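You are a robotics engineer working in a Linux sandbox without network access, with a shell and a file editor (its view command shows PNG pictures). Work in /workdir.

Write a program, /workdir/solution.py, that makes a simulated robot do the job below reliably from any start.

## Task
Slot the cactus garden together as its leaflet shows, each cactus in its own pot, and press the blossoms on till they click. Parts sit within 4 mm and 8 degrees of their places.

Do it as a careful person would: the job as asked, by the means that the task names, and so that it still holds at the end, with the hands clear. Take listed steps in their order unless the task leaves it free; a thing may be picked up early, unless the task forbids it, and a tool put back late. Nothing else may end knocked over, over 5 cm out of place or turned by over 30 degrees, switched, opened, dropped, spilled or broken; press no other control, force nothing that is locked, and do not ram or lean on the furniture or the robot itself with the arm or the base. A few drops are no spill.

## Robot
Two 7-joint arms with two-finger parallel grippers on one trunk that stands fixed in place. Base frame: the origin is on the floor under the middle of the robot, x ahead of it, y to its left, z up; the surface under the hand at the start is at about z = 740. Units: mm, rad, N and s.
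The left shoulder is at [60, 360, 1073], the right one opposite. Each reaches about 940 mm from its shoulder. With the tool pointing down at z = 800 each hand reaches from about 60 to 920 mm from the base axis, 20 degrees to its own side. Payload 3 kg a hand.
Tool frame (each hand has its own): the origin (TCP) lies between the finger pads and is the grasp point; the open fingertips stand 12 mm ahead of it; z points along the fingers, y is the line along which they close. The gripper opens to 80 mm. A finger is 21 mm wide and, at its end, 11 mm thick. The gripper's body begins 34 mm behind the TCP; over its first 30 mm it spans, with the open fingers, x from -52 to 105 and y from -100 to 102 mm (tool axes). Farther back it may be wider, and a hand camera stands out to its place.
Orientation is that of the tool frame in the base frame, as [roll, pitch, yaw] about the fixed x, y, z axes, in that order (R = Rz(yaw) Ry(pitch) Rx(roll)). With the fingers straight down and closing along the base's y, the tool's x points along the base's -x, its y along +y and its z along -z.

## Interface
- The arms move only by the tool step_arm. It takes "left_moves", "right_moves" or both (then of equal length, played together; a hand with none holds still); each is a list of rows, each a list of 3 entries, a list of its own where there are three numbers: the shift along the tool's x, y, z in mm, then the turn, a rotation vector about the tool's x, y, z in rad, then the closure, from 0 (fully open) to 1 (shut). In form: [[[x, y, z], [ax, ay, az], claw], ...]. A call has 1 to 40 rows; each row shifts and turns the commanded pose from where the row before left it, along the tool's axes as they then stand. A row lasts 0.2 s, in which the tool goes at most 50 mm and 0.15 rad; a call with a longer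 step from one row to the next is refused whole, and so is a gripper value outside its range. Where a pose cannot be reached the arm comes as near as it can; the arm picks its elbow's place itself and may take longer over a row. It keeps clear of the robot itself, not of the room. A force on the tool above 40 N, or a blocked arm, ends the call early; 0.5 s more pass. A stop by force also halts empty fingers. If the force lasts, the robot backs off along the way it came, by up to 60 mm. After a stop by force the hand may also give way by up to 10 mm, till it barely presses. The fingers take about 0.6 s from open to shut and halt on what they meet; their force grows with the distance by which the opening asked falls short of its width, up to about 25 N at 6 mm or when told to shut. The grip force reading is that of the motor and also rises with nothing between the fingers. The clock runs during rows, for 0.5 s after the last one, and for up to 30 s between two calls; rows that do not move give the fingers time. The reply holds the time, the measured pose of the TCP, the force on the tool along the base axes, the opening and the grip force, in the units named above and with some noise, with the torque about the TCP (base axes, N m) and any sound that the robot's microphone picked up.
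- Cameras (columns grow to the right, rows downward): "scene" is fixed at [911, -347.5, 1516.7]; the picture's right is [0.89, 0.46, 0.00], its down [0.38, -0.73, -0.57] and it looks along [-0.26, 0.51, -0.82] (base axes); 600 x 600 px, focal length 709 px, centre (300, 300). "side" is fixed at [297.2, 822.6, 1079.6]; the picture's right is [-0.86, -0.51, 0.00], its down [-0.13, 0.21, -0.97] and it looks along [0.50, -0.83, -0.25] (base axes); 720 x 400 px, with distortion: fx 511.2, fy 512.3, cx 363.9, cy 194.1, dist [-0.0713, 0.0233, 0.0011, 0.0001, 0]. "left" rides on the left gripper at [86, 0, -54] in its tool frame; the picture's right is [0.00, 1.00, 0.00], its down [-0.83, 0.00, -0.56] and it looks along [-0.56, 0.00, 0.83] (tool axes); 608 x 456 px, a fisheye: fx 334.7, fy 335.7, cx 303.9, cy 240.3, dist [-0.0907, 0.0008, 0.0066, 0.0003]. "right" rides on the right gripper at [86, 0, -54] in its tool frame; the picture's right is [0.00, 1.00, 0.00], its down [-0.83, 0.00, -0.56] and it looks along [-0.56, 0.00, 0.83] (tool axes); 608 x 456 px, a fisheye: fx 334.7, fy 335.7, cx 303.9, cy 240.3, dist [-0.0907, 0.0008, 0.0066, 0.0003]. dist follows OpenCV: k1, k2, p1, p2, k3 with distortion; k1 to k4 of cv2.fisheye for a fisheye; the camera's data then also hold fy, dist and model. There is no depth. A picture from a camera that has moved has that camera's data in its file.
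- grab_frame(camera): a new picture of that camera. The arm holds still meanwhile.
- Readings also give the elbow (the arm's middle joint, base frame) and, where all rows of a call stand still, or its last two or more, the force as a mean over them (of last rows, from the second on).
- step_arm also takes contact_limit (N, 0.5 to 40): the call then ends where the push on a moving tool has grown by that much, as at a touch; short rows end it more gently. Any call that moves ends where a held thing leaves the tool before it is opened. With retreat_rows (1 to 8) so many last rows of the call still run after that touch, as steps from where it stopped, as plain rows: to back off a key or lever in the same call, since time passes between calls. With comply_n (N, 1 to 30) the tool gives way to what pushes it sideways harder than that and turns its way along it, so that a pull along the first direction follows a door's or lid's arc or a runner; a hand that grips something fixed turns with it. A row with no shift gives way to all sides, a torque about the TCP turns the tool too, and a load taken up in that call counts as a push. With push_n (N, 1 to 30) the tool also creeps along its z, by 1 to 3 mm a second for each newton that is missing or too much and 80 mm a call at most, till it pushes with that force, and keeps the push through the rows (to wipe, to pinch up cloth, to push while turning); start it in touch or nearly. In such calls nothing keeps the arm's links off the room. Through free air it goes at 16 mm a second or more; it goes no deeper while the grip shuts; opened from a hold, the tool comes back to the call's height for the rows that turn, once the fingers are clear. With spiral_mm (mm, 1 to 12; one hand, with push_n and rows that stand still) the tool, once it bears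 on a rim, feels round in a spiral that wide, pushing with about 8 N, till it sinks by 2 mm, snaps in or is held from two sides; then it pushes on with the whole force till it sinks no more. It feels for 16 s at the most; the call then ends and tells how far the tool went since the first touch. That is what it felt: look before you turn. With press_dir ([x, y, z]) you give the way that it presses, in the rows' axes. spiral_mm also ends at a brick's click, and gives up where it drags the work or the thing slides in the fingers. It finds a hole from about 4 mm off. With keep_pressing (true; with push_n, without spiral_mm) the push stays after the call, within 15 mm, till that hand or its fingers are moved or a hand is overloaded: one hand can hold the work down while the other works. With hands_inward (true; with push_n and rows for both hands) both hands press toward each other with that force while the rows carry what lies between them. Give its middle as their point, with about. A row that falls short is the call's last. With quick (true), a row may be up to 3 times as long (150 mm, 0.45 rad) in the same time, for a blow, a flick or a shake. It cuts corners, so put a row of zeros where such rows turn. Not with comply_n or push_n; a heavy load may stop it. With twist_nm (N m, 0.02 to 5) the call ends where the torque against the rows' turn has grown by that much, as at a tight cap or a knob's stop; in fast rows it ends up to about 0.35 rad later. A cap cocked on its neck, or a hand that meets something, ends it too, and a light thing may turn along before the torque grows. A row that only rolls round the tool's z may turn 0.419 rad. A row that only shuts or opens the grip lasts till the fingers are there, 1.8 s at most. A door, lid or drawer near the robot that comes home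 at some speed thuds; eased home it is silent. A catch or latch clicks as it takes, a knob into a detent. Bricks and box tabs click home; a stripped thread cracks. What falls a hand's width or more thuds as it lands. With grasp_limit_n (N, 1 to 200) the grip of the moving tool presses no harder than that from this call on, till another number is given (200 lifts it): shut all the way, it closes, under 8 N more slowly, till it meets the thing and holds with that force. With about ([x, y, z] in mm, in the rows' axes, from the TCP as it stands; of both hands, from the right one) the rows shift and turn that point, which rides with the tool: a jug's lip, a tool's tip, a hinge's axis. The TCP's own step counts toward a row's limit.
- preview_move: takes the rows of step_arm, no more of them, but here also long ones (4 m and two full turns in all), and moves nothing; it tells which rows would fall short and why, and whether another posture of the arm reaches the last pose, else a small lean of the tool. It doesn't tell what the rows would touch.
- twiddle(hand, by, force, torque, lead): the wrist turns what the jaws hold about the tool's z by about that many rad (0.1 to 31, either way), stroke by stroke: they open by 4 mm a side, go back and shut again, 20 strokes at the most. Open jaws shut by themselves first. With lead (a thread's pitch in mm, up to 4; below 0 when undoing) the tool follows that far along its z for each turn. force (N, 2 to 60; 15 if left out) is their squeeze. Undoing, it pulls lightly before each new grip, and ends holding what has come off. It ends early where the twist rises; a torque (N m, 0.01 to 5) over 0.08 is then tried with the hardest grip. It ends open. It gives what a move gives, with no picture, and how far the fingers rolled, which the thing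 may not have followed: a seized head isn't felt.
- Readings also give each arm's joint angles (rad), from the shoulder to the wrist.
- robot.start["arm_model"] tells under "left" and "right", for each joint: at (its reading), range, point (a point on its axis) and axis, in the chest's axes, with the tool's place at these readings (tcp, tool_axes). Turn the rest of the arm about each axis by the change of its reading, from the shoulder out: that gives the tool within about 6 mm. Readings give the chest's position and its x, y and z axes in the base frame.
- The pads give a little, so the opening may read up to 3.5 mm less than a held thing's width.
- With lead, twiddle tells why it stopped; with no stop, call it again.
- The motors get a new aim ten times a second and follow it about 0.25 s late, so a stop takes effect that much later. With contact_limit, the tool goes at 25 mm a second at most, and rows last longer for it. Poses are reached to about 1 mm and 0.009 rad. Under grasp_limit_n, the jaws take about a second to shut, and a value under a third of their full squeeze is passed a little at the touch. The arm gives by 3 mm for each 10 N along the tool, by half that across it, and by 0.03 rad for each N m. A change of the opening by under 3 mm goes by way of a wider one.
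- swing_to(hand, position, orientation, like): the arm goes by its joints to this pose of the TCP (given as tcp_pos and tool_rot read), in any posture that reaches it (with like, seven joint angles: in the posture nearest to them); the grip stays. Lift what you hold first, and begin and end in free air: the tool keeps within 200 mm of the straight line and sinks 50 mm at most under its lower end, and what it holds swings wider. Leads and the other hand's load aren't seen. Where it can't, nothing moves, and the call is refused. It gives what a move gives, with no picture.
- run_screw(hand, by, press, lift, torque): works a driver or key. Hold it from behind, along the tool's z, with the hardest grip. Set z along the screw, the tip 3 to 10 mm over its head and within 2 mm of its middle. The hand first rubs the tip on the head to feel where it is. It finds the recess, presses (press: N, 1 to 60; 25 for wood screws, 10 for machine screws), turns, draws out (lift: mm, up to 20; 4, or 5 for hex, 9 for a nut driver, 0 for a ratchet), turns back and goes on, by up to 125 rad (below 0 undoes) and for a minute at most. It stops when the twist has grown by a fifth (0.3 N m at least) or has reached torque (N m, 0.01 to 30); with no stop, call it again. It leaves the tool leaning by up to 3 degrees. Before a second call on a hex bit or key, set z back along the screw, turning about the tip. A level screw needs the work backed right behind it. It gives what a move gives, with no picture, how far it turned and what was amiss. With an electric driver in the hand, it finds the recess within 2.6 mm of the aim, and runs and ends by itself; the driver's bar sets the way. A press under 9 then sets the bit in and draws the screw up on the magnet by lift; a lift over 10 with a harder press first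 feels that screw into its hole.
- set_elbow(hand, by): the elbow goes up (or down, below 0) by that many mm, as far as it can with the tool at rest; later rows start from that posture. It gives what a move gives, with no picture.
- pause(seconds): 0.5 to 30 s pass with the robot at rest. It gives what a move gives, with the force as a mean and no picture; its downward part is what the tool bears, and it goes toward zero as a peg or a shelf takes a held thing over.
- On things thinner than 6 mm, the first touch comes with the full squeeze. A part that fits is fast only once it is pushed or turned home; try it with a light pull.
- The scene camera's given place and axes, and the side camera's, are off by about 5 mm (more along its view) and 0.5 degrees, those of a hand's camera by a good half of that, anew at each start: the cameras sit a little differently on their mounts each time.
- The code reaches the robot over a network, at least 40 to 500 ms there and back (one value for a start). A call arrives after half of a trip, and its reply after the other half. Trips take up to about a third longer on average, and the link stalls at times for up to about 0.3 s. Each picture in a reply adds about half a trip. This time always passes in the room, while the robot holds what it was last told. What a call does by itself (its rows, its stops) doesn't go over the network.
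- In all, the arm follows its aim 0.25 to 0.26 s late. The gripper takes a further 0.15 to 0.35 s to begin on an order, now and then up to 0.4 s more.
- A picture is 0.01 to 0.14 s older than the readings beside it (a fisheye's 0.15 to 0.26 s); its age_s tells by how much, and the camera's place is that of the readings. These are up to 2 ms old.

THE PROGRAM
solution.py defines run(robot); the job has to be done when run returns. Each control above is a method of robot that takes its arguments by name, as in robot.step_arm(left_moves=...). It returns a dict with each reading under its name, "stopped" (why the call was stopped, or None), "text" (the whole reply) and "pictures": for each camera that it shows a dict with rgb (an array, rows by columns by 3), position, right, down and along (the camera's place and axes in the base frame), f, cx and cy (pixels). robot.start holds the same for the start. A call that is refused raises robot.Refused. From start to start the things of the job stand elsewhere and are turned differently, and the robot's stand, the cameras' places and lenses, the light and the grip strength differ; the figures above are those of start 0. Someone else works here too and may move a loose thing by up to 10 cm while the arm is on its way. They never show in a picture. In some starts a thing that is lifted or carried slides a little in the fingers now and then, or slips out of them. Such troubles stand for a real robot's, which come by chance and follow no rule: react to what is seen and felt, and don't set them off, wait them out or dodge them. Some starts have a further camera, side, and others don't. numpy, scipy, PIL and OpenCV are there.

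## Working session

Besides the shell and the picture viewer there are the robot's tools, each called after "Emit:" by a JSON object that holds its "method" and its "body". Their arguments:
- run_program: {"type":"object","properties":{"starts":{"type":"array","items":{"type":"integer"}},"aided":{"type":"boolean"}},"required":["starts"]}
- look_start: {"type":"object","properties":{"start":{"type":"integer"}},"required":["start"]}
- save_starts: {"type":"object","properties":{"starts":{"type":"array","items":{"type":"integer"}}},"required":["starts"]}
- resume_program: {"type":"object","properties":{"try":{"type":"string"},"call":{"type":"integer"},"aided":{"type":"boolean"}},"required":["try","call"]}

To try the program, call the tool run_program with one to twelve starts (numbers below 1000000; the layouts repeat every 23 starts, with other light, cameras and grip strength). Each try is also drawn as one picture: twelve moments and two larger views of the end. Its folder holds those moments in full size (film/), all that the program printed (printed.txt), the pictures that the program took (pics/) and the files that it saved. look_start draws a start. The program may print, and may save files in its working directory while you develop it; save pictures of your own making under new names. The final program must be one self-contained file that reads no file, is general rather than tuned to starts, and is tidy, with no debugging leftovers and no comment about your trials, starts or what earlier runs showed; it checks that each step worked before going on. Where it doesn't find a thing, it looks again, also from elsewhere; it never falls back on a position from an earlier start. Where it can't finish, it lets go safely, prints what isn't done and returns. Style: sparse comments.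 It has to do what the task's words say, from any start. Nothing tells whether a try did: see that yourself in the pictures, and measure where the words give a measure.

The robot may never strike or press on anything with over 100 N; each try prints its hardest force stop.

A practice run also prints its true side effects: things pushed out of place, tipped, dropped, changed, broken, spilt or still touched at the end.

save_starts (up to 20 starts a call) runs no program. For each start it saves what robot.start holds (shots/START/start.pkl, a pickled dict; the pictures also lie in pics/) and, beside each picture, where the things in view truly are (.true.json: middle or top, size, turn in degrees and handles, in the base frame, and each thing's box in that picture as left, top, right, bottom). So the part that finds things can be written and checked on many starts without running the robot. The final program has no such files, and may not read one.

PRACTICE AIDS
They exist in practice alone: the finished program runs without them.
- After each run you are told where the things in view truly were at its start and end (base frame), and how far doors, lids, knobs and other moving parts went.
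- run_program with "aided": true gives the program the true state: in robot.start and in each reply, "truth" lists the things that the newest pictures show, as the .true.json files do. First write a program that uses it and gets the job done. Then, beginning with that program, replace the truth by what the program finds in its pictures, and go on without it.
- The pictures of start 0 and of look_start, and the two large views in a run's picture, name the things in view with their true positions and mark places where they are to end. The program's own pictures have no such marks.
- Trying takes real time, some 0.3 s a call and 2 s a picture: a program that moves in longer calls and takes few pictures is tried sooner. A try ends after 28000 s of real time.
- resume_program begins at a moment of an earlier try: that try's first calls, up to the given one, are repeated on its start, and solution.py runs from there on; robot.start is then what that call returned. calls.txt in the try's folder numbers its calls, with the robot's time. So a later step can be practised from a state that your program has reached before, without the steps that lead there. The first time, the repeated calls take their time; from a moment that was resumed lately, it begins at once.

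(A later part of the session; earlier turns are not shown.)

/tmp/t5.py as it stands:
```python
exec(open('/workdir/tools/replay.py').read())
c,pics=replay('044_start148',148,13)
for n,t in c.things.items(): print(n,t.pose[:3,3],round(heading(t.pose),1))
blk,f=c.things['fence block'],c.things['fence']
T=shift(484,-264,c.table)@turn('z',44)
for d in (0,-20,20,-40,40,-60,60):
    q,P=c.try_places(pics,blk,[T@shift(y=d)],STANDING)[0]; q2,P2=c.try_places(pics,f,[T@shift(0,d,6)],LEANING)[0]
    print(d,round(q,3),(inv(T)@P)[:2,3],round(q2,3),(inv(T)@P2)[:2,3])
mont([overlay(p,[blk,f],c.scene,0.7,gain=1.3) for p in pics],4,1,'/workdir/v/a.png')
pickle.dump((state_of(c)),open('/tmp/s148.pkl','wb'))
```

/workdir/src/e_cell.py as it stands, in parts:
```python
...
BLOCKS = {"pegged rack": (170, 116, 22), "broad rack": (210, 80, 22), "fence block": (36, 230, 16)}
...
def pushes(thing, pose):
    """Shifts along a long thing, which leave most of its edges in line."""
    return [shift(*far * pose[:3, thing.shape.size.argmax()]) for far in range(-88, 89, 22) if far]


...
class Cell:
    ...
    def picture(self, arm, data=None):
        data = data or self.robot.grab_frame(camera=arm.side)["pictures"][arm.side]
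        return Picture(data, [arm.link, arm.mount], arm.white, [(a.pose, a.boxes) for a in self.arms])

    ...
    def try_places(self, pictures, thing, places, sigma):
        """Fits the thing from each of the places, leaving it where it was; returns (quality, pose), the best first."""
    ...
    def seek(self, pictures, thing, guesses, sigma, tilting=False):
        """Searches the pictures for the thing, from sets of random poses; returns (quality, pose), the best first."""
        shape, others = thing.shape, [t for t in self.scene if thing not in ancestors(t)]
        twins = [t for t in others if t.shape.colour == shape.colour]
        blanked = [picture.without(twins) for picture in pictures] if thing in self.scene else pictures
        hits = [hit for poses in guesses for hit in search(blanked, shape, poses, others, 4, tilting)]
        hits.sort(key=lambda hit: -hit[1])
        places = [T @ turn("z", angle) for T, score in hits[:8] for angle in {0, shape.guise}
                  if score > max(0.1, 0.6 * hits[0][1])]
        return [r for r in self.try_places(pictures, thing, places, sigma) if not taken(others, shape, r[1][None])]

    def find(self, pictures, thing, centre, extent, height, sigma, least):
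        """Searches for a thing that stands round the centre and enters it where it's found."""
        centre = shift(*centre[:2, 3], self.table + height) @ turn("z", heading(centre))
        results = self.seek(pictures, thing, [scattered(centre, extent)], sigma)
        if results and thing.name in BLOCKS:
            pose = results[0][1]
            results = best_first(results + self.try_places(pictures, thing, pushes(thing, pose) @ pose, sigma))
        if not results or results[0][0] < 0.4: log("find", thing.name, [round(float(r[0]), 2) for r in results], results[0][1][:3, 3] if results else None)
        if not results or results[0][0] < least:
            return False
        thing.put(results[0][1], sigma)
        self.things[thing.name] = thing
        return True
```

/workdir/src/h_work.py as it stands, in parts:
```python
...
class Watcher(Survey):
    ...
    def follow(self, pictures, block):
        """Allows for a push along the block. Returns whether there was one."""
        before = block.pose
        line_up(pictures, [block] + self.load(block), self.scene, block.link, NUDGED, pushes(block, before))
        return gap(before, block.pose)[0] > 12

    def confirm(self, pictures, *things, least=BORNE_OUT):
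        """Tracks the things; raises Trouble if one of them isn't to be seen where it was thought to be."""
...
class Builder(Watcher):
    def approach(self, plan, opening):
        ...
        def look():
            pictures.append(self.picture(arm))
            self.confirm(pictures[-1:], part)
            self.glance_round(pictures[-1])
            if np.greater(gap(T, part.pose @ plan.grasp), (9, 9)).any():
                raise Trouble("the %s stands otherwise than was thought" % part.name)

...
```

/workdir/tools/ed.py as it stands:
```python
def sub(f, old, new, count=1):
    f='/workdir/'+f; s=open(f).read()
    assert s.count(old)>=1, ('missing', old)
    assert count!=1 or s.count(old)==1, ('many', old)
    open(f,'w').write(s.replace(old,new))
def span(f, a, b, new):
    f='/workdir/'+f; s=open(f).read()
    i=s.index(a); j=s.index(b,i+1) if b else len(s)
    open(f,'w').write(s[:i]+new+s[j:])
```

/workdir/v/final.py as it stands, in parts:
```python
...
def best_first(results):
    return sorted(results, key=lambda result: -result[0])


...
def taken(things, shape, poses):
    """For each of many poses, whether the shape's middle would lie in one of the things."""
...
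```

```bash
cd /workdir; export OMP_NUM_THREADS=1 OPENBLAS_NUM_THREADS=1; cat > /tmp/e2.py <<'E'
exec(open('/workdir/tools/ed.py').read())
sub('src/e_cell.py','''        if results and thing.name in BLOCKS:
            pose = results[0][1]
            results = best_first(results + self.try_places(pictures, thing, pushes(thing, pose) @ pose, sigma))
''','')
sub('src/e_cell.py','''        return [r for r in self.try_places(pictures, thing, places, sigma) if not taken(others, shape, r[1][None])]
''','''        results = self.try_places(pictures, thing, places, sigma)
        for _, pose in results[:1] if thing.name in BLOCKS else ():
            results = best_first(results + self.try_places(pictures, thing, pushes(thing, pose) @ pose, sigma))
        return [r for r in results if not taken(others, shape, r[1][None])]
''')
sub('src/h_work.py','''            pictures.append(self.picture(arm))
            self.confirm(pictures[-1:], part)
''','''            pictures.append(self.picture(arm))
            if part.name == "fence" and part.carrier:  # one picket looks like the next
                self.follow(pictures[-1:], part.carrier)
            self.confirm(pictures[-1:], part)
''')
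E
python3 /tmp/e2.py; sed -i 's/^for d in (0,-20.*/for d in (0,):/' /tmp/t5.py; time python3 /tmp/t5.py | grep -i fence; cat /tmp/kinA.txt; python3 tools/final.py; diff solution.py bak/final_e.py
```

```text
find fence block [0.4, 0.34, 0.34, 0.33, 0.33, 0.33, 0.32, 0.32, 0.32, 0.31, 0.3, 0.1] [ 485.02 -263.43  739.13]
fence block [ 485.02 -263.43  739.13] 43.2
fence [ 484.5  -264.14  745.2 ] 43.4
11 11 ok 105 {'b': [88, -212, 92], 'o': [155, 269, -36], 'c': [107, 18, 177]} stop b, slide c, stop o, slide c, f in(0), b in(2), c in(6), o in(2)
5 5 ok 97 {'b': [95, -95, -180], 'o': [186, 265, 130], 'c': [105, 2, 0]} stop b, stop c, stop o, f in(0), b in(1), c in(1), o in(2)
2410 lines; longest 128
unused globals set()
unused attrs set()
1017,1021d1016
< def pushes(thing, pose):
<     """Shifts along a long thing, which leave most of its edges in line."""
<     return [shift(*far * pose[:3, thing.shape.size.argmax()]) for far in range(-88, 89, 22) if far]
< 
< 
1032c1027
<         self.things, self.table, self.wall, self.stretch = {}, TABLE, shift(2000), None
---
>         self.things, self.table, self.wall = {}, TABLE, shift(2000)
1052,1060c1047,1052
<     def measure_stretch(self):
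<         """Notes the stretch of table that the things stand on; beyond it there may be an edge."""
<         used = act(inv(self.wall), self.space().points)[:, :2]
<         self.stretch = used.min(0), np.minimum(used.max(0), (-80, np.inf))
< 
<     def inset(self, point):
<         """How far a point lies within that stretch."""
<         (low, high), point = self.stretch, act(inv(self.wall), point)[:2]
<         return min(*point - low, *high - point)
---
>     def stretch(self):
>         """A test for whether a point lies over the stretch of table that the things stand on."""
>         back = inv(self.wall)
>         used = act(back, self.space().points)[:, :2]
>         low, high = used.min(0), np.minimum(used.max(0), (-100, np.inf))
>         return lambda point: ((low < act(back, point)[:2]) & (act(back, point)[:2] < high)).all()
1211,1214c1203
<         results = self.try_places(pictures, thing, places, sigma)
<         for _, pose in results[:1] if thing.name in BLOCKS else ():
<             results = best_first(results + self.try_places(pictures, thing, pushes(thing, pose) @ pose, sigma))
<         return [r for r in results if not taken(others, shape, r[1][None])]
---
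>         return [r for r in self.try_places(pictures, thing, places, sigma) if not taken(others, shape, r[1][None])]
1298d1286
<         self.measure_stretch()
1352d1339
< BRINK = 20.0  # the least way from a part's middle to where the table may end
1717,1718c1704
<         room, middle = floor.room(start, boxes), boxes.mean((0, 1))
<         inset = min(BRINK, self.cell.inset(act(start, middle)))
---
>         room, in_use = floor.room(start, boxes), self.cell.stretch()
1722c1708
<                 if floor.room(there, boxes) < min(3, room + far / 20) or self.cell.inset(act(there, middle)) < inset - 0.5:
---
>                 if floor.room(there, boxes) < min(3, room + far / 20) or not in_use(act(there, boxes.mean((0, 1)))):
1857,1859c1843,1846
<         """Allows for a push along the block. Returns whether there was one."""
<         before = block.pose
<         line_up(pictures, [block] + self.load(block), self.scene, block.link, NUDGED, pushes(block, before))
---
>         """Allows for a push along the block, which leaves most of its edges in line. Returns whether there was one."""
>         before, axis = block.pose, block.pose[:3, block.shape.size.argmax()]
>         pushes = [shift(*far * axis) for far in range(-88, 89, 22) if far]
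>         line_up(pictures, [block] + self.load(block), self.scene, block.link, NUDGED, pushes)
1993c1980
<         part, space, relief = arm.held, self.space(), Relief(self, arm.held)
---
>         part, space, in_use, relief = arm.held, self.space(), self.stretch(), Relief(self, arm.held)
2000,2001c1987
<         spots = [raised(P, 4) @ inv(grip) for P in places
<                  if self.inset(act(P, middle)) > BRINK and P[2, 3] < self.table + 150]
---
>         spots = [raised(P, 4) @ inv(grip) for P in places if in_use(act(P, middle)) and P[2, 3] < self.table + 150]
2029,2030d2014
<             if part.name == "fence" and part.carrier:  # one picket looks like the next
<                 self.follow(pictures[-1:], part.carrier)
real	0m51.099s
user	0m50.148s
sys	0m0.236s
```

```bash
cd /workdir; pkill -f kin.py; cat /tmp/kinA.txt; cp solution.py bak/final_f.py; cp -r src bak/src_045; python3 -c "import ast;ast.parse(open('solution.py').read())"; grep -n "log(\|keep(\|mark(\|compare(\|dbg\|open(" solution.py | head
```

```text
11 11 ok 105 {'b': [88, -212, 92], 'o': [155, 269, -36], 'c': [107, 18, 177]} stop b, slide c, stop o, slide c, f in(0), b in(2), c in(6), o in(2)
5 5 ok 97 {'b': [95, -95, -180], 'o': [186, 265, 130], 'c': [105, 2, 0]} stop b, stop c, stop o, f in(0), b in(1), c in(1), o in(2)
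80:# log(R/G), log(B/G), least and greatest brightness against the table's
370:    logs = np.log(pixels + 4)
385:        self.light = np.log((rgb.max(2) + rgb.mean(2) + 2) / (2 * np.float32(white[1])))
403:            logs = np.log(self.rgb / np.float32(self.FINE) + 4)
413:            beyond = np.maximum(0, np.maximum(np.log(dim) - self.light, self.light - np.log(bright)))
```

Emit:
{"method": "run_program", "body": {"starts": [161,162,163,164,165,166,167,168,169,170,171,172]}}

```text
start 161: the program ran to its end; ended at 1319 s after 582 calls; force stops 0; side effects: none; picture: runs/046_start161/film.png
truly, at the start (base frame, mm): garden base middle [705.0, 135.0, 748.0], turned -90.0 degrees; picket fence middle [616.0, 134.0, 780.0], turned -90.0 degrees; yellow sign middle [590.0, 358.0, 768.0], turned -80.0 degrees; blue pot middle [807.0, 73.0, 756.0], turned -85.0 degrees; broad round cactus half middle [638.0, 367.0, 789.0], turned -80.0 degrees; pegged round cactus half middle [730.0, -37.0, 793.0], turned 2.0 degrees; orange pot middle [804.0, 232.0, 756.0], turned -100.0 degrees; broad tall cactus half middle [766.0, 389.0, 801.0], turned -80.0 degrees; pegged tall cactus half middle [733.0, -118.0, 806.0], turned 2.0 degrees; cream pot middle [843.0, -128.0, 756.0], turned 11.0 degrees; broad paddle cactus half middle [702.0, 378.0, 793.0], turned -80.0 degrees; pegged paddle cactus half middle [732.0, -79.0, 796.0], turned 2.0 degrees; pink blossom middle [655.0, -41.0, 769.0], turned 2.0 degrees; pink blossom middle [658.0, -121.0, 769.0], turned 2.0 degrees; pink blossom middle [620.0, -83.0, 769.0], turned 2.0 degrees; black roller middle [665.0, -244.0, 761.0], turned -90.0 degrees
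truly, at the end (base frame, mm): garden base middle [705.0, 136.0, 748.0], turned -90.0 degrees; picket fence middle [749.0, 136.0, 780.0], turned -90.0 degrees; yellow sign middle [661.0, 136.0, 762.0], turned 90.0 degrees; blue pot middle [705.0, 223.0, 766.0], turned -90.0 degrees; broad round cactus half middle [705.0, 223.0, 801.0], turned -90.0 degrees; pegged round cactus half middle [704.0, 223.0, 805.0], turned 0.0 degrees; orange pot middle [704.0, 136.0, 766.0], turned 90.0 degrees; broad tall cactus half middle [704.0, 136.0, 813.0], turned -90.0 degrees; pegged tall cactus half middle [704.0, 136.0, 818.0], turned -179.0 degrees; cream pot middle [706.0, 48.0, 766.0], turned -90.0 degrees; broad paddle cactus half middle [705.0, 48.0, 805.0], turned -90.0 degrees; pegged paddle cactus half middle [705.0, 48.0, 808.0], turned -1.0 degrees; pink blossom middle [704.0, 136.0, 879.0], turned 1.0 degrees; pink blossom middle [704.0, 223.0, 853.0], turned 60.0 degrees; pink blossom middle [705.0, 48.0, 859.0], turned 0.0 degrees; steel roller middle [655.0, -310.0, 761.0], turned -90.0 degrees
Trying again: the fence stands otherwise than was thought
Trying again: the fence stands otherwise than was thought
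The cactus garden is complete.

start 162: the program ran to its end; ended at 1348 s after 601 calls; force stops 0; side effects: none; picture: runs/046_start162/film.png
truly, at the start (base frame, mm): garden base middle [705.0, 35.0, 748.0], turned -90.0 degrees; picket fence middle [598.0, 62.0, 780.0], turned -84.0 degrees; yellow sign middle [629.0, 265.0, 768.0], turned -94.0 degrees; blue pot middle [805.0, -41.0, 756.0], turned -88.0 degrees; broad round cactus half middle [679.0, 262.0, 789.0], turned -94.0 degrees; pegged round cactus half middle [702.0, -157.0, 793.0], turned 5.0 degrees; orange pot middle [808.0, 134.0, 756.0], turned -97.0 degrees; broad tall cactus half middle [809.0, 253.0, 801.0], turned -94.0 degrees; pegged tall cactus half middle [710.0, -238.0, 806.0], turned 5.0 degrees; cream pot middle [812.0, 35.0, 756.0], turned -90.0 degrees; broad paddle cactus half middle [744.0, 257.0, 793.0], turned -94.0 degrees; pegged paddle cactus half middle [706.0, -198.0, 796.0], turned 5.0 degrees; pink blossom middle [628.0, -165.0, 769.0], turned 5.0 degrees; pink blossom middle [635.0, -245.0, 769.0], turned 5.0 degrees; pink blossom middle [595.0, -208.0, 769.0], turned 5.0 degrees; slotted block middle [656.0, -203.0, 753.0], turned -85.0 degrees
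truly, at the end (base frame, mm): garden base middle [705.0, 35.0, 748.0], turned -90.0 degrees; picket fence middle [748.0, 35.0, 780.0], turned -90.0 degrees; yellow sign middle [661.0, 35.0, 762.0], turned -90.0 degrees; blue pot middle [704.0, 123.0, 766.0], turned -90.0 degrees; broad round cactus half middle [704.0, 123.0, 801.0], turned 90.0 degrees; pegged round cactus half middle [703.0, 123.0, 805.0], turned 0.0 degrees; orange pot middle [705.0, 34.0, 766.0], turned -90.0 degrees; broad tall cactus half middle [705.0, 35.0, 813.0], turned 90.0 degrees; pegged tall cactus half middle [705.0, 34.0, 818.0], turned -180.0 degrees; cream pot middle [705.0, -54.0, 766.0], turned 90.0 degrees; broad paddle cactus half middle [705.0, -54.0, 805.0], turned -90.0 degrees; pegged paddle cactus half middle [704.0, -54.0, 808.0], turned 180.0 degrees; pink blossom middle [703.0, 123.0, 853.0], turned 61.0 degrees; pink blossom middle [705.0, 35.0, 879.0], turned 1.0 degrees; pink blossom middle [704.0, -54.0, 859.0], turned 0.0 degrees; steel roller middle [655.0, -410.0, 761.0], turned -90.0 degrees
Trying again: the fence stands otherwise than was thought
Trying again: the fence stands otherwise than was thought
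The cactus garden is complete.

start 163: the program ran to its end; ended at 1626 s after 651 calls; force stops 0; side effects: none; picture: runs/046_start163/film.png
truly, at the start (base frame, mm): garden base middle [705.0, 2.0, 748.0], turned -90.0 degrees; picket fence middle [601.0, -32.0, 780.0], turned -88.0 degrees; yellow sign middle [608.0, 225.0, 768.0], turned -97.0 degrees; blue pot middle [810.0, -146.0, 756.0], turned -94.0 degrees; broad round cactus half middle [658.0, 219.0, 789.0], turned -97.0 degrees; pegged round cactus half middle [776.0, -210.0, 793.0], turned 1.0 degrees; orange pot middle [808.0, 69.0, 756.0], turned -73.0 degrees; broad tall cactus half middle [787.0, 205.0, 801.0], turned -97.0 degrees; pegged tall cactus half middle [777.0, -292.0, 806.0], turned 1.0 degrees; cream pot middle [803.0, -19.0, 756.0], turned 92.0 degrees; broad paddle cactus half middle [722.0, 212.0, 793.0], turned -97.0 degrees; pegged paddle cactus half middle [777.0, -252.0, 796.0], turned 1.0 degrees; pink blossom middle [701.0, -213.0, 769.0], turned 1.0 degrees; pink blossom middle [702.0, -293.0, 769.0], turned 1.0 degrees; pink blossom middle [665.0, -254.0, 769.0], turned 1.0 degrees; black roller middle [665.0, -394.0, 761.0], turned -90.0 degrees
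truly, at the end (base frame, mm): garden base middle [705.0, 2.0, 748.0], turned -90.0 degrees; picket fence middle [601.0, -32.0, 780.0], turned -88.0 degrees; yellow sign middle [608.0, 225.0, 768.0], turned -97.0 degrees; blue pot middle [668.0, 97.0, 772.0], turned -179.0 degrees; broad round cactus half middle [658.0, 219.0, 789.0], turned -97.0 degrees; pegged round cactus half middle [776.0, -210.0, 793.0], turned 1.0 degrees; orange pot middle [669.0, 30.0, 772.0], turned -74.0 degrees; broad tall cactus half middle [787.0, 205.0, 801.0], turned -97.0 degrees; pegged tall cactus half middle [777.0, -292.0, 806.0], turned 1.0 degrees; cream pot middle [670.0, -95.0, 772.0], turned -89.0 degrees; broad paddle cactus half middle [722.0, 212.0, 793.0], turned -97.0 degrees; pegged paddle cactus half middle [777.0, -252.0, 796.0], turned 1.0 degrees; pink blossom middle [701.0, -213.0, 769.0], turned 1.0 degrees; pink blossom middle [702.0, -293.0, 769.0], turned 1.0 degrees; pink blossom middle [665.0, -254.0, 769.0], turned 1.0 degrees; steel roller middle [655.0, -460.0, 761.0], turned -90.0 degrees
Trying again: the orange pot had to be set down
Trying again: the right hand was stopped on its way: stopped (left hand): the held thing left the tool; the commanded pose is now the measured one
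Trying again: the blue pot has slipped out of the hand
Trying again: the blue pot has slipped out of the hand
Can't go on: too many tries with the blue pot
Not done: fence, blue pot, cream pot, orange pot, broad round, broad tall, broad paddle, pegged round, pegged tall, pegged paddle, blossom 0, blossom 1, blossom 2, sign

start 164: the program ran to its end; ended at 1353 s after 613 calls; force stops 0; side effects: none; picture: runs/046_start164/film.png
truly, at the start (base frame, mm): garden base middle [707.0, 73.0, 748.0], turned -93.0 degrees; picket fence middle [599.0, 111.0, 780.0], turned -91.0 degrees; yellow sign middle [635.0, 343.0, 768.0], turned -90.0 degrees; blue pot middle [809.0, -17.0, 756.0], turned -87.0 degrees; broad round cactus half middle [685.0, 343.0, 789.0], turned -90.0 degrees; pegged round cactus half middle [763.0, -108.0, 793.0], turned -2.0 degrees; orange pot middle [812.0, 173.0, 756.0], turned -90.0 degrees; broad tall cactus half middle [814.0, 343.0, 801.0], turned -90.0 degrees; pegged tall cactus half middle [760.0, -190.0, 806.0], turned -2.0 degrees; cream pot middle [808.0, 84.0, 756.0], turned -89.0 degrees; broad paddle cactus half middle [750.0, 343.0, 793.0], turned -90.0 degrees; pegged paddle cactus half middle [762.0, -150.0, 796.0], turned -2.0 degrees; pink blossom middle [688.0, -108.0, 769.0], turned -2.0 degrees; pink blossom middle [685.0, -187.0, 769.0], turned -2.0 degrees; pink blossom middle [650.0, -146.0, 769.0], turned -2.0 degrees; black roller middle [665.0, -294.0, 761.0], turned -90.0 degrees
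truly, at the end (base frame, mm): garden base middle [707.0, 73.0, 748.0], turned -93.0 degrees; picket fence middle [751.0, 71.0, 780.0], turned -93.0 degrees; yellow sign middle [664.0, 75.0, 762.0], turned 87.0 degrees; blue pot middle [712.0, 161.0, 766.0], turned 87.0 degrees; broad round cactus half middle [712.0, 161.0, 801.0], turned 87.0 degrees; pegged round cactus half middle [712.0, 162.0, 805.0], turned -3.0 degrees; orange pot middle [708.0, 73.0, 766.0], turned -93.0 degrees; broad tall cactus half middle [707.0, 74.0, 813.0], turned 87.0 degrees; pegged tall cactus half middle [707.0, 74.0, 818.0], turned 177.0 degrees; cream pot middle [703.0, -15.0, 766.0], turned -94.0 degrees; broad paddle cactus half middle [702.0, -15.0, 805.0], turned -94.0 degrees; pegged paddle cactus half middle [702.0, -16.0, 808.0], turned -4.0 degrees; pink blossom middle [712.0, 162.0, 853.0], turned -142.0 degrees; pink blossom middle [702.0, -15.0, 859.0], turned -3.0 degrees; pink blossom middle [707.0, 74.0, 879.0], turned -63.0 degrees; steel roller middle [655.0, -360.0, 761.0], turned -90.0 degrees
Trying again: the blue pot is not to be seen in its place
Trying again: the blossom 1 has turned in the hand
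The cactus garden is complete.

start 165: the program ran to its end; ended at 1954 s after 715 calls; force stops 0; side effects: none; picture: runs/046_start165/film.png
truly, at the start (base frame, mm): garden base middle [701.0, -23.0, 748.0], turned -89.0 degrees; picket fence middle [592.0, -18.0, 780.0], turned -92.0 degrees; yellow sign middle [627.0, 222.0, 768.0], turned -105.0 degrees; blue pot middle [802.0, -90.0, 756.0], turned -88.0 degrees; broad round cactus half middle [674.0, 209.0, 789.0], turned -105.0 degrees; pegged round cactus half middle [746.0, -219.0, 793.0], turned -9.0 degrees; orange pot middle [805.0, 86.0, 756.0], turned -80.0 degrees; broad tall cactus half middle [800.0, 174.0, 801.0], turned -105.0 degrees; pegged tall cactus half middle [733.0, -299.0, 806.0], turned -9.0 degrees; cream pot middle [797.0, -4.0, 756.0], turned -88.0 degrees; broad paddle cactus half middle [737.0, 192.0, 793.0], turned -105.0 degrees; pegged paddle cactus half middle [739.0, -260.0, 796.0], turned -9.0 degrees; pink blossom middle [671.0, -209.0, 769.0], turned -9.0 degrees; pink blossom middle [659.0, -288.0, 769.0], turned -9.0 degrees; pink blossom middle [629.0, -243.0, 769.0], turned -9.0 degrees; slotted block middle [690.0, -252.0, 753.0], turned -99.0 degrees
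truly, at the end (base frame, mm): garden base middle [701.0, -23.0, 748.0], turned -89.0 degrees; picket fence middle [745.0, -22.0, 780.0], turned -89.0 degrees; yellow sign middle [657.0, -24.0, 762.0], turned -89.0 degrees; blue pot middle [699.0, 64.0, 766.0], turned 91.0 degrees; broad round cactus half middle [699.0, 64.0, 801.0], turned 91.0 degrees; pegged round cactus half middle [698.0, 64.0, 805.0], turned 1.0 degrees; orange pot middle [701.0, -23.0, 766.0], turned -89.0 degrees; broad tall cactus half middle [701.0, -23.0, 813.0], turned 92.0 degrees; pegged tall cactus half middle [702.0, -23.0, 818.0], turned 2.0 degrees; cream pot middle [702.0, -110.0, 766.0], turned 91.0 degrees; broad paddle cactus half middle [702.0, -110.0, 805.0], turned 91.0 degrees; pegged paddle cactus half middle [702.0, -110.0, 808.0], turned -179.0 degrees; pink blossom middle [698.0, 64.0, 853.0], turned 2.0 degrees; pink blossom middle [702.0, -110.0, 859.0], turned -55.0 degrees; pink blossom middle [702.0, -23.0, 879.0], turned 121.0 degrees; steel roller middle [655.0, -460.0, 761.0], turned -90.0 degrees
Trying again: the blossom 2 has slipped out of the hand
Trying again: missed the blossom 2
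The cactus garden is complete.

start 166: the program ran to its end; ended at 1349 s after 601 calls; force stops 0; side effects: none; picture: runs/046_start166/film.png
truly, at the start (base frame, mm): garden base middle [705.0, 35.0, 748.0], turned -90.0 degrees; picket fence middle [604.0, -35.0, 780.0], turned -89.0 degrees; yellow sign middle [597.0, 288.0, 768.0], turned -89.0 degrees; blue pot middle [801.0, -59.0, 756.0], turned -90.0 degrees; broad round cactus half middle [646.0, 289.0, 789.0], turned -89.0 degrees; pegged round cactus half middle [777.0, -144.0, 793.0], turned 6.0 degrees; orange pot middle [888.0, 299.0, 756.0], turned -139.0 degrees; broad tall cactus half middle [776.0, 291.0, 801.0], turned -89.0 degrees; pegged tall cactus half middle [785.0, -225.0, 806.0], turned 6.0 degrees; cream pot middle [812.0, 35.0, 756.0], turned -90.0 degrees; broad paddle cactus half middle [711.0, 290.0, 793.0], turned -89.0 degrees; pegged paddle cactus half middle [781.0, -186.0, 796.0], turned 6.0 degrees; pink blossom middle [702.0, -154.0, 769.0], turned 6.0 degrees; pink blossom middle [710.0, -233.0, 769.0], turned 6.0 degrees; pink blossom middle [669.0, -197.0, 769.0], turned 6.0 degrees; slotted block middle [687.0, 290.0, 751.0], turned -89.0 degrees
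truly, at the end (base frame, mm): garden base middle [705.0, 35.0, 748.0], turned -90.0 degrees; picket fence middle [749.0, 36.0, 780.0], turned -90.0 degrees; yellow sign middle [661.0, 36.0, 762.0], turned 90.0 degrees; blue pot middle [705.0, 123.0, 766.0], turned -90.0 degrees; broad round cactus half middle [705.0, 122.0, 801.0], turned 90.0 degrees; pegged round cactus half middle [705.0, 122.0, 805.0], turned 0.0 degrees; orange pot middle [705.0, 35.0, 766.0], turned 90.0 degrees; broad tall cactus half middle [706.0, 34.0, 813.0], turned 90.0 degrees; pegged tall cactus half middle [705.0, 34.0, 818.0], turned 0.0 degrees; cream pot middle [705.0, -53.0, 766.0], turned -90.0 degrees; broad paddle cactus half middle [705.0, -53.0, 805.0], turned 90.0 degrees; pegged paddle cactus half middle [705.0, -54.0, 808.0], turned 0.0 degrees; pink blossom middle [705.0, 122.0, 853.0], turned -60.0 degrees; pink blossom middle [705.0, -53.0, 859.0], turned 0.0 degrees; pink blossom middle [705.0, 34.0, 879.0], turned 1.0 degrees; steel roller middle [655.0, -410.0, 761.0], turned -90.0 degrees
The cactus garden is complete.

start 167: the program ran to its end; ended at 1379 s after 553 calls; force stops 0; side effects: none; picture: runs/046_start167/film.png
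truly, at the start (base frame, mm): garden base middle [705.0, 134.0, 748.0], turned -89.0 degrees; picket fence middle [599.0, 159.0, 780.0], turned -83.0 degrees; yellow sign middle [591.0, 397.0, 768.0], turned -91.0 degrees; blue pot middle [809.0, 38.0, 756.0], turned -88.0 degrees; broad round cactus half middle [641.0, 396.0, 789.0], turned -91.0 degrees; pegged round cactus half middle [731.0, -56.0, 793.0], turned 2.0 degrees; orange pot middle [808.0, 274.0, 756.0], turned -88.0 degrees; broad tall cactus half middle [771.0, 394.0, 801.0], turned -91.0 degrees; pegged tall cactus half middle [734.0, -137.0, 806.0], turned 2.0 degrees; cream pot middle [801.0, 109.0, 756.0], turned -88.0 degrees; broad paddle cactus half middle [706.0, 395.0, 793.0], turned -91.0 degrees; pegged paddle cactus half middle [733.0, -98.0, 796.0], turned 2.0 degrees; pink blossom middle [656.0, -61.0, 769.0], turned 2.0 degrees; pink blossom middle [659.0, -141.0, 769.0], turned 2.0 degrees; pink blossom middle [621.0, -102.0, 769.0], turned 2.0 degrees; black roller middle [665.0, -244.0, 761.0], turned -90.0 degrees
truly, at the end (base frame, mm): garden base middle [705.0, 134.0, 748.0], turned -89.0 degrees; picket fence middle [749.0, 135.0, 780.0], turned -89.0 degrees; yellow sign middle [661.0, 133.0, 762.0], turned 91.0 degrees; blue pot middle [705.0, 223.0, 766.0], turned 91.0 degrees; broad round cactus half middle [705.0, 223.0, 801.0], turned 91.0 degrees; pegged round cactus half middle [704.0, 223.0, 805.0], turned 1.0 degrees; orange pot middle [704.0, 135.0, 766.0], turned 91.0 degrees; broad tall cactus half middle [704.0, 134.0, 813.0], turned 91.0 degrees; pegged tall cactus half middle [704.0, 135.0, 818.0], turned -179.0 degrees; cream pot middle [705.0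, 47.0, 766.0], turned -90.0 degrees; broad paddle cactus half middle [705.0, 46.0, 805.0], turned 90.0 degrees; pegged paddle cactus half middle [705.0, 47.0, 808.0], turned 0.0 degrees; pink blossom middle [704.0, 223.0, 853.0], turned -118.0 degrees; pink blossom middle [704.0, 134.0, 879.0], turned 1.0 degrees; pink blossom middle [705.0, 46.0, 859.0], turned 1.0 degrees; steel roller middle [655.0, -310.0, 761.0], turned -90.0 degrees
The cactus garden is complete.

start 168: the program ran to its end; ended at 1331 s after 562 calls; force stops 0; side effects: none; picture: runs/046_start168/film.png
truly, at the start (base frame, mm): garden base middle [712.0, -14.0, 748.0], turned -89.0 degrees; picket fence middle [602.0, -39.0, 780.0], turned -99.0 degrees; yellow sign middle [602.0, 199.0, 768.0], turned -82.0 degrees; blue pot middle [812.0, -103.0, 756.0], turned -90.0 degrees; broad round cactus half middle [651.0, 205.0, 789.0], turned -82.0 degrees; pegged round cactus half middle [712.0, -200.0, 793.0], turned 10.0 degrees; orange pot middle [885.0, 246.0, 756.0], turned -109.0 degrees; broad tall cactus half middle [780.0, 223.0, 801.0], turned -82.0 degrees; pegged tall cactus half middle [726.0, -280.0, 806.0], turned 10.0 degrees; cream pot middle [812.0, -15.0, 756.0], turned -90.0 degrees; broad paddle cactus half middle [715.0, 214.0, 793.0], turned -82.0 degrees; pegged paddle cactus half middle [719.0, -241.0, 796.0], turned 10.0 degrees; pink blossom middle [638.0, -215.0, 769.0], turned 10.0 degrees; pink blossom middle [652.0, -293.0, 769.0], turned 10.0 degrees; pink blossom middle [609.0, -260.0, 769.0], turned 10.0 degrees; slotted block middle [670.0, -250.0, 753.0], turned -80.0 degrees
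truly, at the end (base frame, mm): garden base middle [712.0, -13.0, 748.0], turned -89.0 degrees; picket fence middle [756.0, -13.0, 780.0], turned -89.0 degrees; yellow sign middle [667.0, -14.0, 762.0], turned -89.0 degrees; blue pot middle [711.0, 75.0, 766.0], turned -89.0 degrees; broad round cactus half middle [711.0, 74.0, 801.0], turned -89.0 degrees; pegged round cactus half middle [711.0, 74.0, 805.0], turned 1.0 degrees; orange pot middle [712.0, -13.0, 766.0], turned -88.0 degrees; broad tall cactus half middle [712.0, -13.0, 813.0], turned -88.0 degrees; pegged tall cactus half middle [712.0, -13.0, 818.0], turned 3.0 degrees; cream pot middle [713.0, -101.0, 766.0], turned -89.0 degrees; broad paddle cactus half middle [712.0, -101.0, 805.0], turned 91.0 degrees; pegged paddle cactus half middle [712.0, -101.0, 808.0], turned 1.0 degrees; pink blossom middle [712.0, -13.0, 879.0], turned 62.0 degrees; pink blossom middle [711.0, 74.0, 853.0], turned 0.0 degrees; pink blossom middle [712.0, -101.0, 859.0], turned -179.0 degrees; steel roller middle [655.0, -460.0, 761.0], turned -90.0 degrees
The cactus garden is complete.

start 169: the program ran to its end; ended at 1467 s after 604 calls; force stops 0; side effects: none; picture: runs/046_start169/film.png
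truly, at the start (base frame, mm): garden base middle [716.0, -6.0, 748.0], turned -89.0 degrees; picket fence middle [609.0, -26.0, 780.0], turned -96.0 degrees; yellow sign middle [623.0, 220.0, 768.0], turned -86.0 degrees; blue pot middle [812.0, -103.0, 756.0], turned -90.0 degrees; broad round cactus half middle [672.0, 223.0, 789.0], turned -86.0 degrees; pegged round cactus half middle [759.0, -190.0, 793.0], turned -2.0 degrees; orange pot middle [812.0, 73.0, 756.0], turned -90.0 degrees; broad tall cactus half middle [802.0, 232.0, 801.0], turned -86.0 degrees; pegged tall cactus half middle [757.0, -271.0, 806.0], turned -2.0 degrees; cream pot middle [812.0, -15.0, 756.0], turned -90.0 degrees; broad paddle cactus half middle [737.0, 228.0, 793.0], turned -86.0 degrees; pegged paddle cactus half middle [758.0, -232.0, 796.0], turned -2.0 degrees; pink blossom middle [684.0, -190.0, 769.0], turned -2.0 degrees; pink blossom middle [682.0, -270.0, 769.0], turned -2.0 degrees; pink blossom middle [646.0, -229.0, 769.0], turned -2.0 degrees; black roller middle [665.0, -394.0, 761.0], turned -90.0 degrees
truly, at the end (base frame, mm): garden base middle [716.0, -6.0, 748.0], turned -89.0 degrees; picket fence middle [760.0, -6.0, 780.0], turned -89.0 degrees; yellow sign middle [672.0, -8.0, 762.0], turned 91.0 degrees; blue pot middle [714.0, 81.0, 766.0], turned 91.0 degrees; broad round cactus half middle [714.0, 81.0, 801.0], turned -89.0 degrees; pegged round cactus half middle [713.0, 81.0, 805.0], turned -179.0 degrees; orange pot middle [715.0, -6.0, 766.0], turned -89.0 degrees; broad tall cactus half middle [715.0, -6.0, 813.0], turned -89.0 degrees; pegged tall cactus half middle [715.0, -6.0, 818.0], turned 1.0 degrees; cream pot middle [719.0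, -95.0, 766.0], turned 91.0 degrees; broad paddle cactus half middle [719.0, -94.0, 805.0], turned 91.0 degrees; pegged paddle cactus half middle [719.0, -95.0, 808.0], turned 1.0 degrees; pink blossom middle [719.0, -95.0, 859.0], turned 2.0 degrees; pink blossom middle [715.0, -6.0, 879.0], turned 2.0 degrees; pink blossom middle [713.0, 81.0, 853.0], turned -119.0 degrees; steel roller middle [655.0, -460.0, 761.0], turned -90.0 degrees
The cactus garden is complete.

start 170: the program ran to its end; ended at 1412 s after 607 calls; force stops 0; side effects: none; picture: runs/046_start170/film.png
truly, at the start (base frame, mm): garden base middle [703.0, -31.0, 748.0], turned -89.0 degrees; picket fence middle [590.0, 30.0, 780.0], turned -88.0 degrees; yellow sign middle [606.0, 221.0, 768.0], turned -92.0 degrees; blue pot middle [805.0, -110.0, 756.0], turned -87.0 degrees; broad round cactus half middle [656.0, 219.0, 789.0], turned -92.0 degrees; pegged round cactus half middle [774.0, -199.0, 793.0], turned 1.0 degrees; orange pot middle [801.0, 58.0, 756.0], turned -98.0 degrees; broad tall cactus half middle [786.0, 214.0, 801.0], turned -92.0 degrees; pegged tall cactus half middle [776.0, -281.0, 806.0], turned 1.0 degrees; cream pot middle [797.0, -29.0, 756.0], turned -91.0 degrees; broad paddle cactus half middle [721.0, 216.0, 793.0], turned -92.0 degrees; pegged paddle cactus half middle [775.0, -241.0, 796.0], turned 1.0 degrees; pink blossom middle [699.0, -202.0, 769.0], turned 1.0 degrees; pink blossom middle [701.0, -282.0, 769.0], turned 1.0 degrees; pink blossom middle [663.0, -243.0, 769.0], turned 1.0 degrees; slotted block middle [725.0, -242.0, 753.0], turned -89.0 degrees
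truly, at the end (base frame, mm): garden base middle [702.0, -31.0, 748.0], turned -89.0 degrees; picket fence middle [746.0, -30.0, 780.0], turned -89.0 degrees; yellow sign middle [657.0, -32.0, 762.0], turned 92.0 degrees; blue pot middle [699.0, 57.0, 766.0], turned 90.0 degrees; broad round cactus half middle [699.0, 56.0, 801.0], turned -90.0 degrees; pegged round cactus half middle [699.0, 57.0, 805.0], turned 179.0 degrees; orange pot middle [701.0, -32.0, 766.0], turned 92.0 degrees; broad tall cactus half middle [701.0, -31.0, 813.0], turned -88.0 degrees; pegged tall cactus half middle [701.0, -32.0, 818.0], turned -178.0 degrees; cream pot middle [704.0, -119.0, 766.0], turned -89.0 degrees; broad paddle cactus half middle [704.0, -118.0, 805.0], turned -89.0 degrees; pegged paddle cactus half middle [704.0, -118.0, 808.0], turned -178.0 degrees; pink blossom middle [704.0, -118.0, 859.0], turned 3.0 degrees; pink blossom middle [699.0, 57.0, 853.0], turned -63.0 degrees; pink blossom middle [701.0, -32.0, 879.0], turned -178.0 degrees; steel roller middle [655.0, -460.0, 761.0], turned -90.0 degrees
Trying again: the blossom 1 has turned in the hand
The cactus garden is complete.

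start 171: the program ran to its end; ended at 1371 s after 589 calls; force stops 0; side effects: none; picture: runs/046_start171/film.png
truly, at the start (base frame, mm): garden base middle [580.0, -219.0, 748.0], turned -45.0 degrees; picket fence middle [484.0, -264.0, 780.0], turned -46.0 degrees; yellow sign middle [352.0, -132.0, 768.0], turned -36.0 degrees; blue pot middle [844.0, -319.0, 756.0], turned 144.0 degrees; broad round cactus half middle [381.0, -92.0, 789.0], turned -36.0 degrees; pegged round cactus half middle [718.0, -318.0, 793.0], turned 45.0 degrees; orange pot middle [530.0, 103.0, 756.0], turned -126.0 degrees; broad tall cactus half middle [458.0, 14.0, 801.0], turned -36.0 degrees; pegged tall cactus half middle [775.0, -375.0, 806.0], turned 45.0 degrees; cream pot middle [608.0, -115.0, 756.0], turned -44.0 degrees; broad paddle cactus half middle [420.0, -39.0, 793.0], turned -36.0 degrees; pegged paddle cactus half middle [747.0, -347.0, 796.0], turned 45.0 degrees; pink blossom middle [666.0, -372.0, 769.0], turned 45.0 degrees; pink blossom middle [723.0, -428.0, 769.0], turned 45.0 degrees; pink blossom middle [668.0, -426.0, 769.0], turned 45.0 degrees; slotted block middle [405.0, -59.0, 751.0], turned -36.0 degrees
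truly, at the end (base frame, mm): garden base middle [578.0, -216.0, 748.0], turned -45.0 degrees; picket fence middle [609.0, -185.0, 780.0], turned -45.0 degrees; yellow sign middle [547.0, -248.0, 762.0], turned -45.0 degrees; blue pot middle [515.0, -154.0, 766.0], turned -45.0 degrees; broad round cactus half middle [516.0, -153.0, 801.0], turned -45.0 degrees; pegged round cactus half middle [515.0, -153.0, 805.0], turned 45.0 degrees; orange pot middle [578.0, -217.0, 766.0], turned 135.0 degrees; broad tall cactus half middle [577.0, -217.0, 813.0], turned -45.0 degrees; pegged tall cactus half middle [577.0, -218.0, 818.0], turned 46.0 degrees; cream pot middle [640.0, -278.0, 766.0], turned 135.0 degrees; broad paddle cactus half middle [641.0, -279.0, 805.0], turned 135.0 degrees; pegged paddle cactus half middle [641.0, -278.0, 808.0], turned 45.0 degrees; pink blossom middle [515.0, -153.0, 853.0], turned -74.0 degrees; pink blossom middle [577.0, -218.0, 879.0], turned 46.0 degrees; pink blossom middle [641.0, -278.0, 859.0], turned -135.0 degrees; fence block middle [485.0, -263.0, 748.0], turned -46.0 degrees
Trying again: the right hand can't line up the cream pot
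Trying again: no way to the place of the orange pot
Trying again: the sign stands closer to something than was thought
The cactus garden is complete.

start 172: the program ran to its end; ended at 1287 s after 576 calls; force stops 0; side effects: none; picture: runs/046_start172/film.png
truly, at the start (base frame, mm): garden base middle [704.0, -21.0, 748.0], turned -88.0 degrees; picket fence middle [594.0, -25.0, 780.0], turned -92.0 degrees; yellow sign middle [594.0, 213.0, 768.0], turned -88.0 degrees; blue pot middle [799.0, -230.0, 756.0], turned -180.0 degrees; broad round cactus half middle [644.0, 215.0, 789.0], turned -88.0 degrees; pegged round cactus half middle [720.0, -215.0, 793.0], turned -6.0 degrees; orange pot middle [852.0, 252.0, 756.0], turned 54.0 degrees; broad tall cactus half middle [774.0, 219.0, 801.0], turned -88.0 degrees; pegged tall cactus half middle [712.0, -296.0, 806.0], turned -6.0 degrees; cream pot middle [809.0, 2.0, 756.0], turned -93.0 degrees; broad paddle cactus half middle [709.0, 217.0, 793.0], turned -88.0 degrees; pegged paddle cactus half middle [716.0, -257.0, 796.0], turned -6.0 degrees; pink blossom middle [646.0, -208.0, 769.0], turned -6.0 degrees; pink blossom middle [637.0, -288.0, 769.0], turned -6.0 degrees; pink blossom middle [605.0, -244.0, 769.0], turned -6.0 degrees; slotted block middle [666.0, -251.0, 753.0], turned -96.0 degrees
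truly, at the end (base frame, mm): garden base middle [704.0, -20.0, 748.0], turned -88.0 degrees; picket fence middle [748.0, -19.0, 780.0], turned -88.0 degrees; yellow sign middle [661.0, -21.0, 762.0], turned 92.0 degrees; blue pot middle [701.0, 67.0, 766.0], turned -88.0 degrees; broad round cactus half middle [701.0, 67.0, 801.0], turned -88.0 degrees; pegged round cactus half middle [701.0, 67.0, 805.0], turned 2.0 degrees; orange pot middle [704.0, -21.0, 766.0], turned 92.0 degrees; broad tall cactus half middle [704.0, -21.0, 813.0], turned -88.0 degrees; pegged tall cactus half middle [704.0, -21.0, 818.0], turned 2.0 degrees; cream pot middle [708.0, -109.0, 766.0], turned -88.0 degrees; broad paddle cactus half middle [708.0, -109.0, 805.0], turned -88.0 degrees; pegged paddle cactus half middle [707.0, -109.0, 808.0], turned 2.0 degrees; pink blossom middle [701.0, 67.0, 853.0], turned 3.0 degrees; pink blossom middle [704.0, -21.0, 879.0], turned 2.0 degrees; pink blossom middle [707.0, -109.0, 859.0], turned 4.0 degrees; steel roller middle [655.0, -460.0, 761.0], turned -90.0 degrees
Trying again: the sign is not to be seen in its place
The cactus garden is complete.
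```

```bash
cd /workdir; sed -n 1,400p runs/046_start163/calls.txt | cut -c1-150 | awk 'NR>40 && NR<60'; wc -l runs/046_start163/calls.txt; ls runs/046_start163/pics/*.png | wc -l; ls runs/046_start163/pics/*.png | xargs -n1 basename | sed 's/.png//; s/_left/L/; s/_right/R/' | tr '\n' ' '
```

```text
41 157.1 s step_arm
42 160.6 s swing_to
43 160.8 s grab_frame
44 165.0 s step_arm
45 167.5 s step_arm
46 170.5 s step_arm
47 172.9 s step_arm
48 173.1 s grab_frame
49 194.9 s step_arm
50 200.2 s swing_to
51 200.4 s grab_frame
52 203.0 s step_arm
53 206.6 s swing_to
54 206.8 s grab_frame
55 210.8 s step_arm
56 213.2 s step_arm
57 215.4 s step_arm
58 217.7 s step_arm
59 217.9 s grab_frame
651 runs/046_start163/calls.txt
189
000L 000R 000_scene 000_side 004L 006L 009L 011L 014L 016L 019L 023R 025R 028R 030R 033R 035R 038R 041R 043R 046R 052R 056R 062R 066R 070R 076R 083L 086L 092L 097R 100R 108R 113R 114L 117R 118L 125L 126R 133L 137L 145L 186L 188L 190L 193L 195L 197L 199L 203L 207L 214L 218L 219R 222L 223R 230L 231R 238R 241R 246R 250R 253R 260R 264R 265L 269R 270L 277L 278R 283L 287L 295L 306L 309L 311L 313L 315L 317L 319L 323L 328L 335L 339L 340R 344L 345R 352L 353R 358L 361L 368L 372L 373R 376L 377R 384L 385R 389L 392L 400L 403L 404R 407L 408R 415L 416R 420L 424L 431L 434L 435R 438L 439R 446L 447R 452L 455L 462L 465L 466R 469L 470R 477L 478R 483L 486L 493L 496L 497R 500L 501R 508L 509R 514L 517L 524L 527L 528R 531L 532R 539L 540R 545L 548L 555L 558L 559R 562L 563R 570L 571R 575L 579L 586L 589L 590R 593L 594R 601L 602R 606L 609L 617L 620L 621R 624L 625R 632L 633R 637L 640L 647L 656L 658L 660L 662L 664L 666L 668L 671L 674L 681L 686L 687R 690L 691R 698L 699R 
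```

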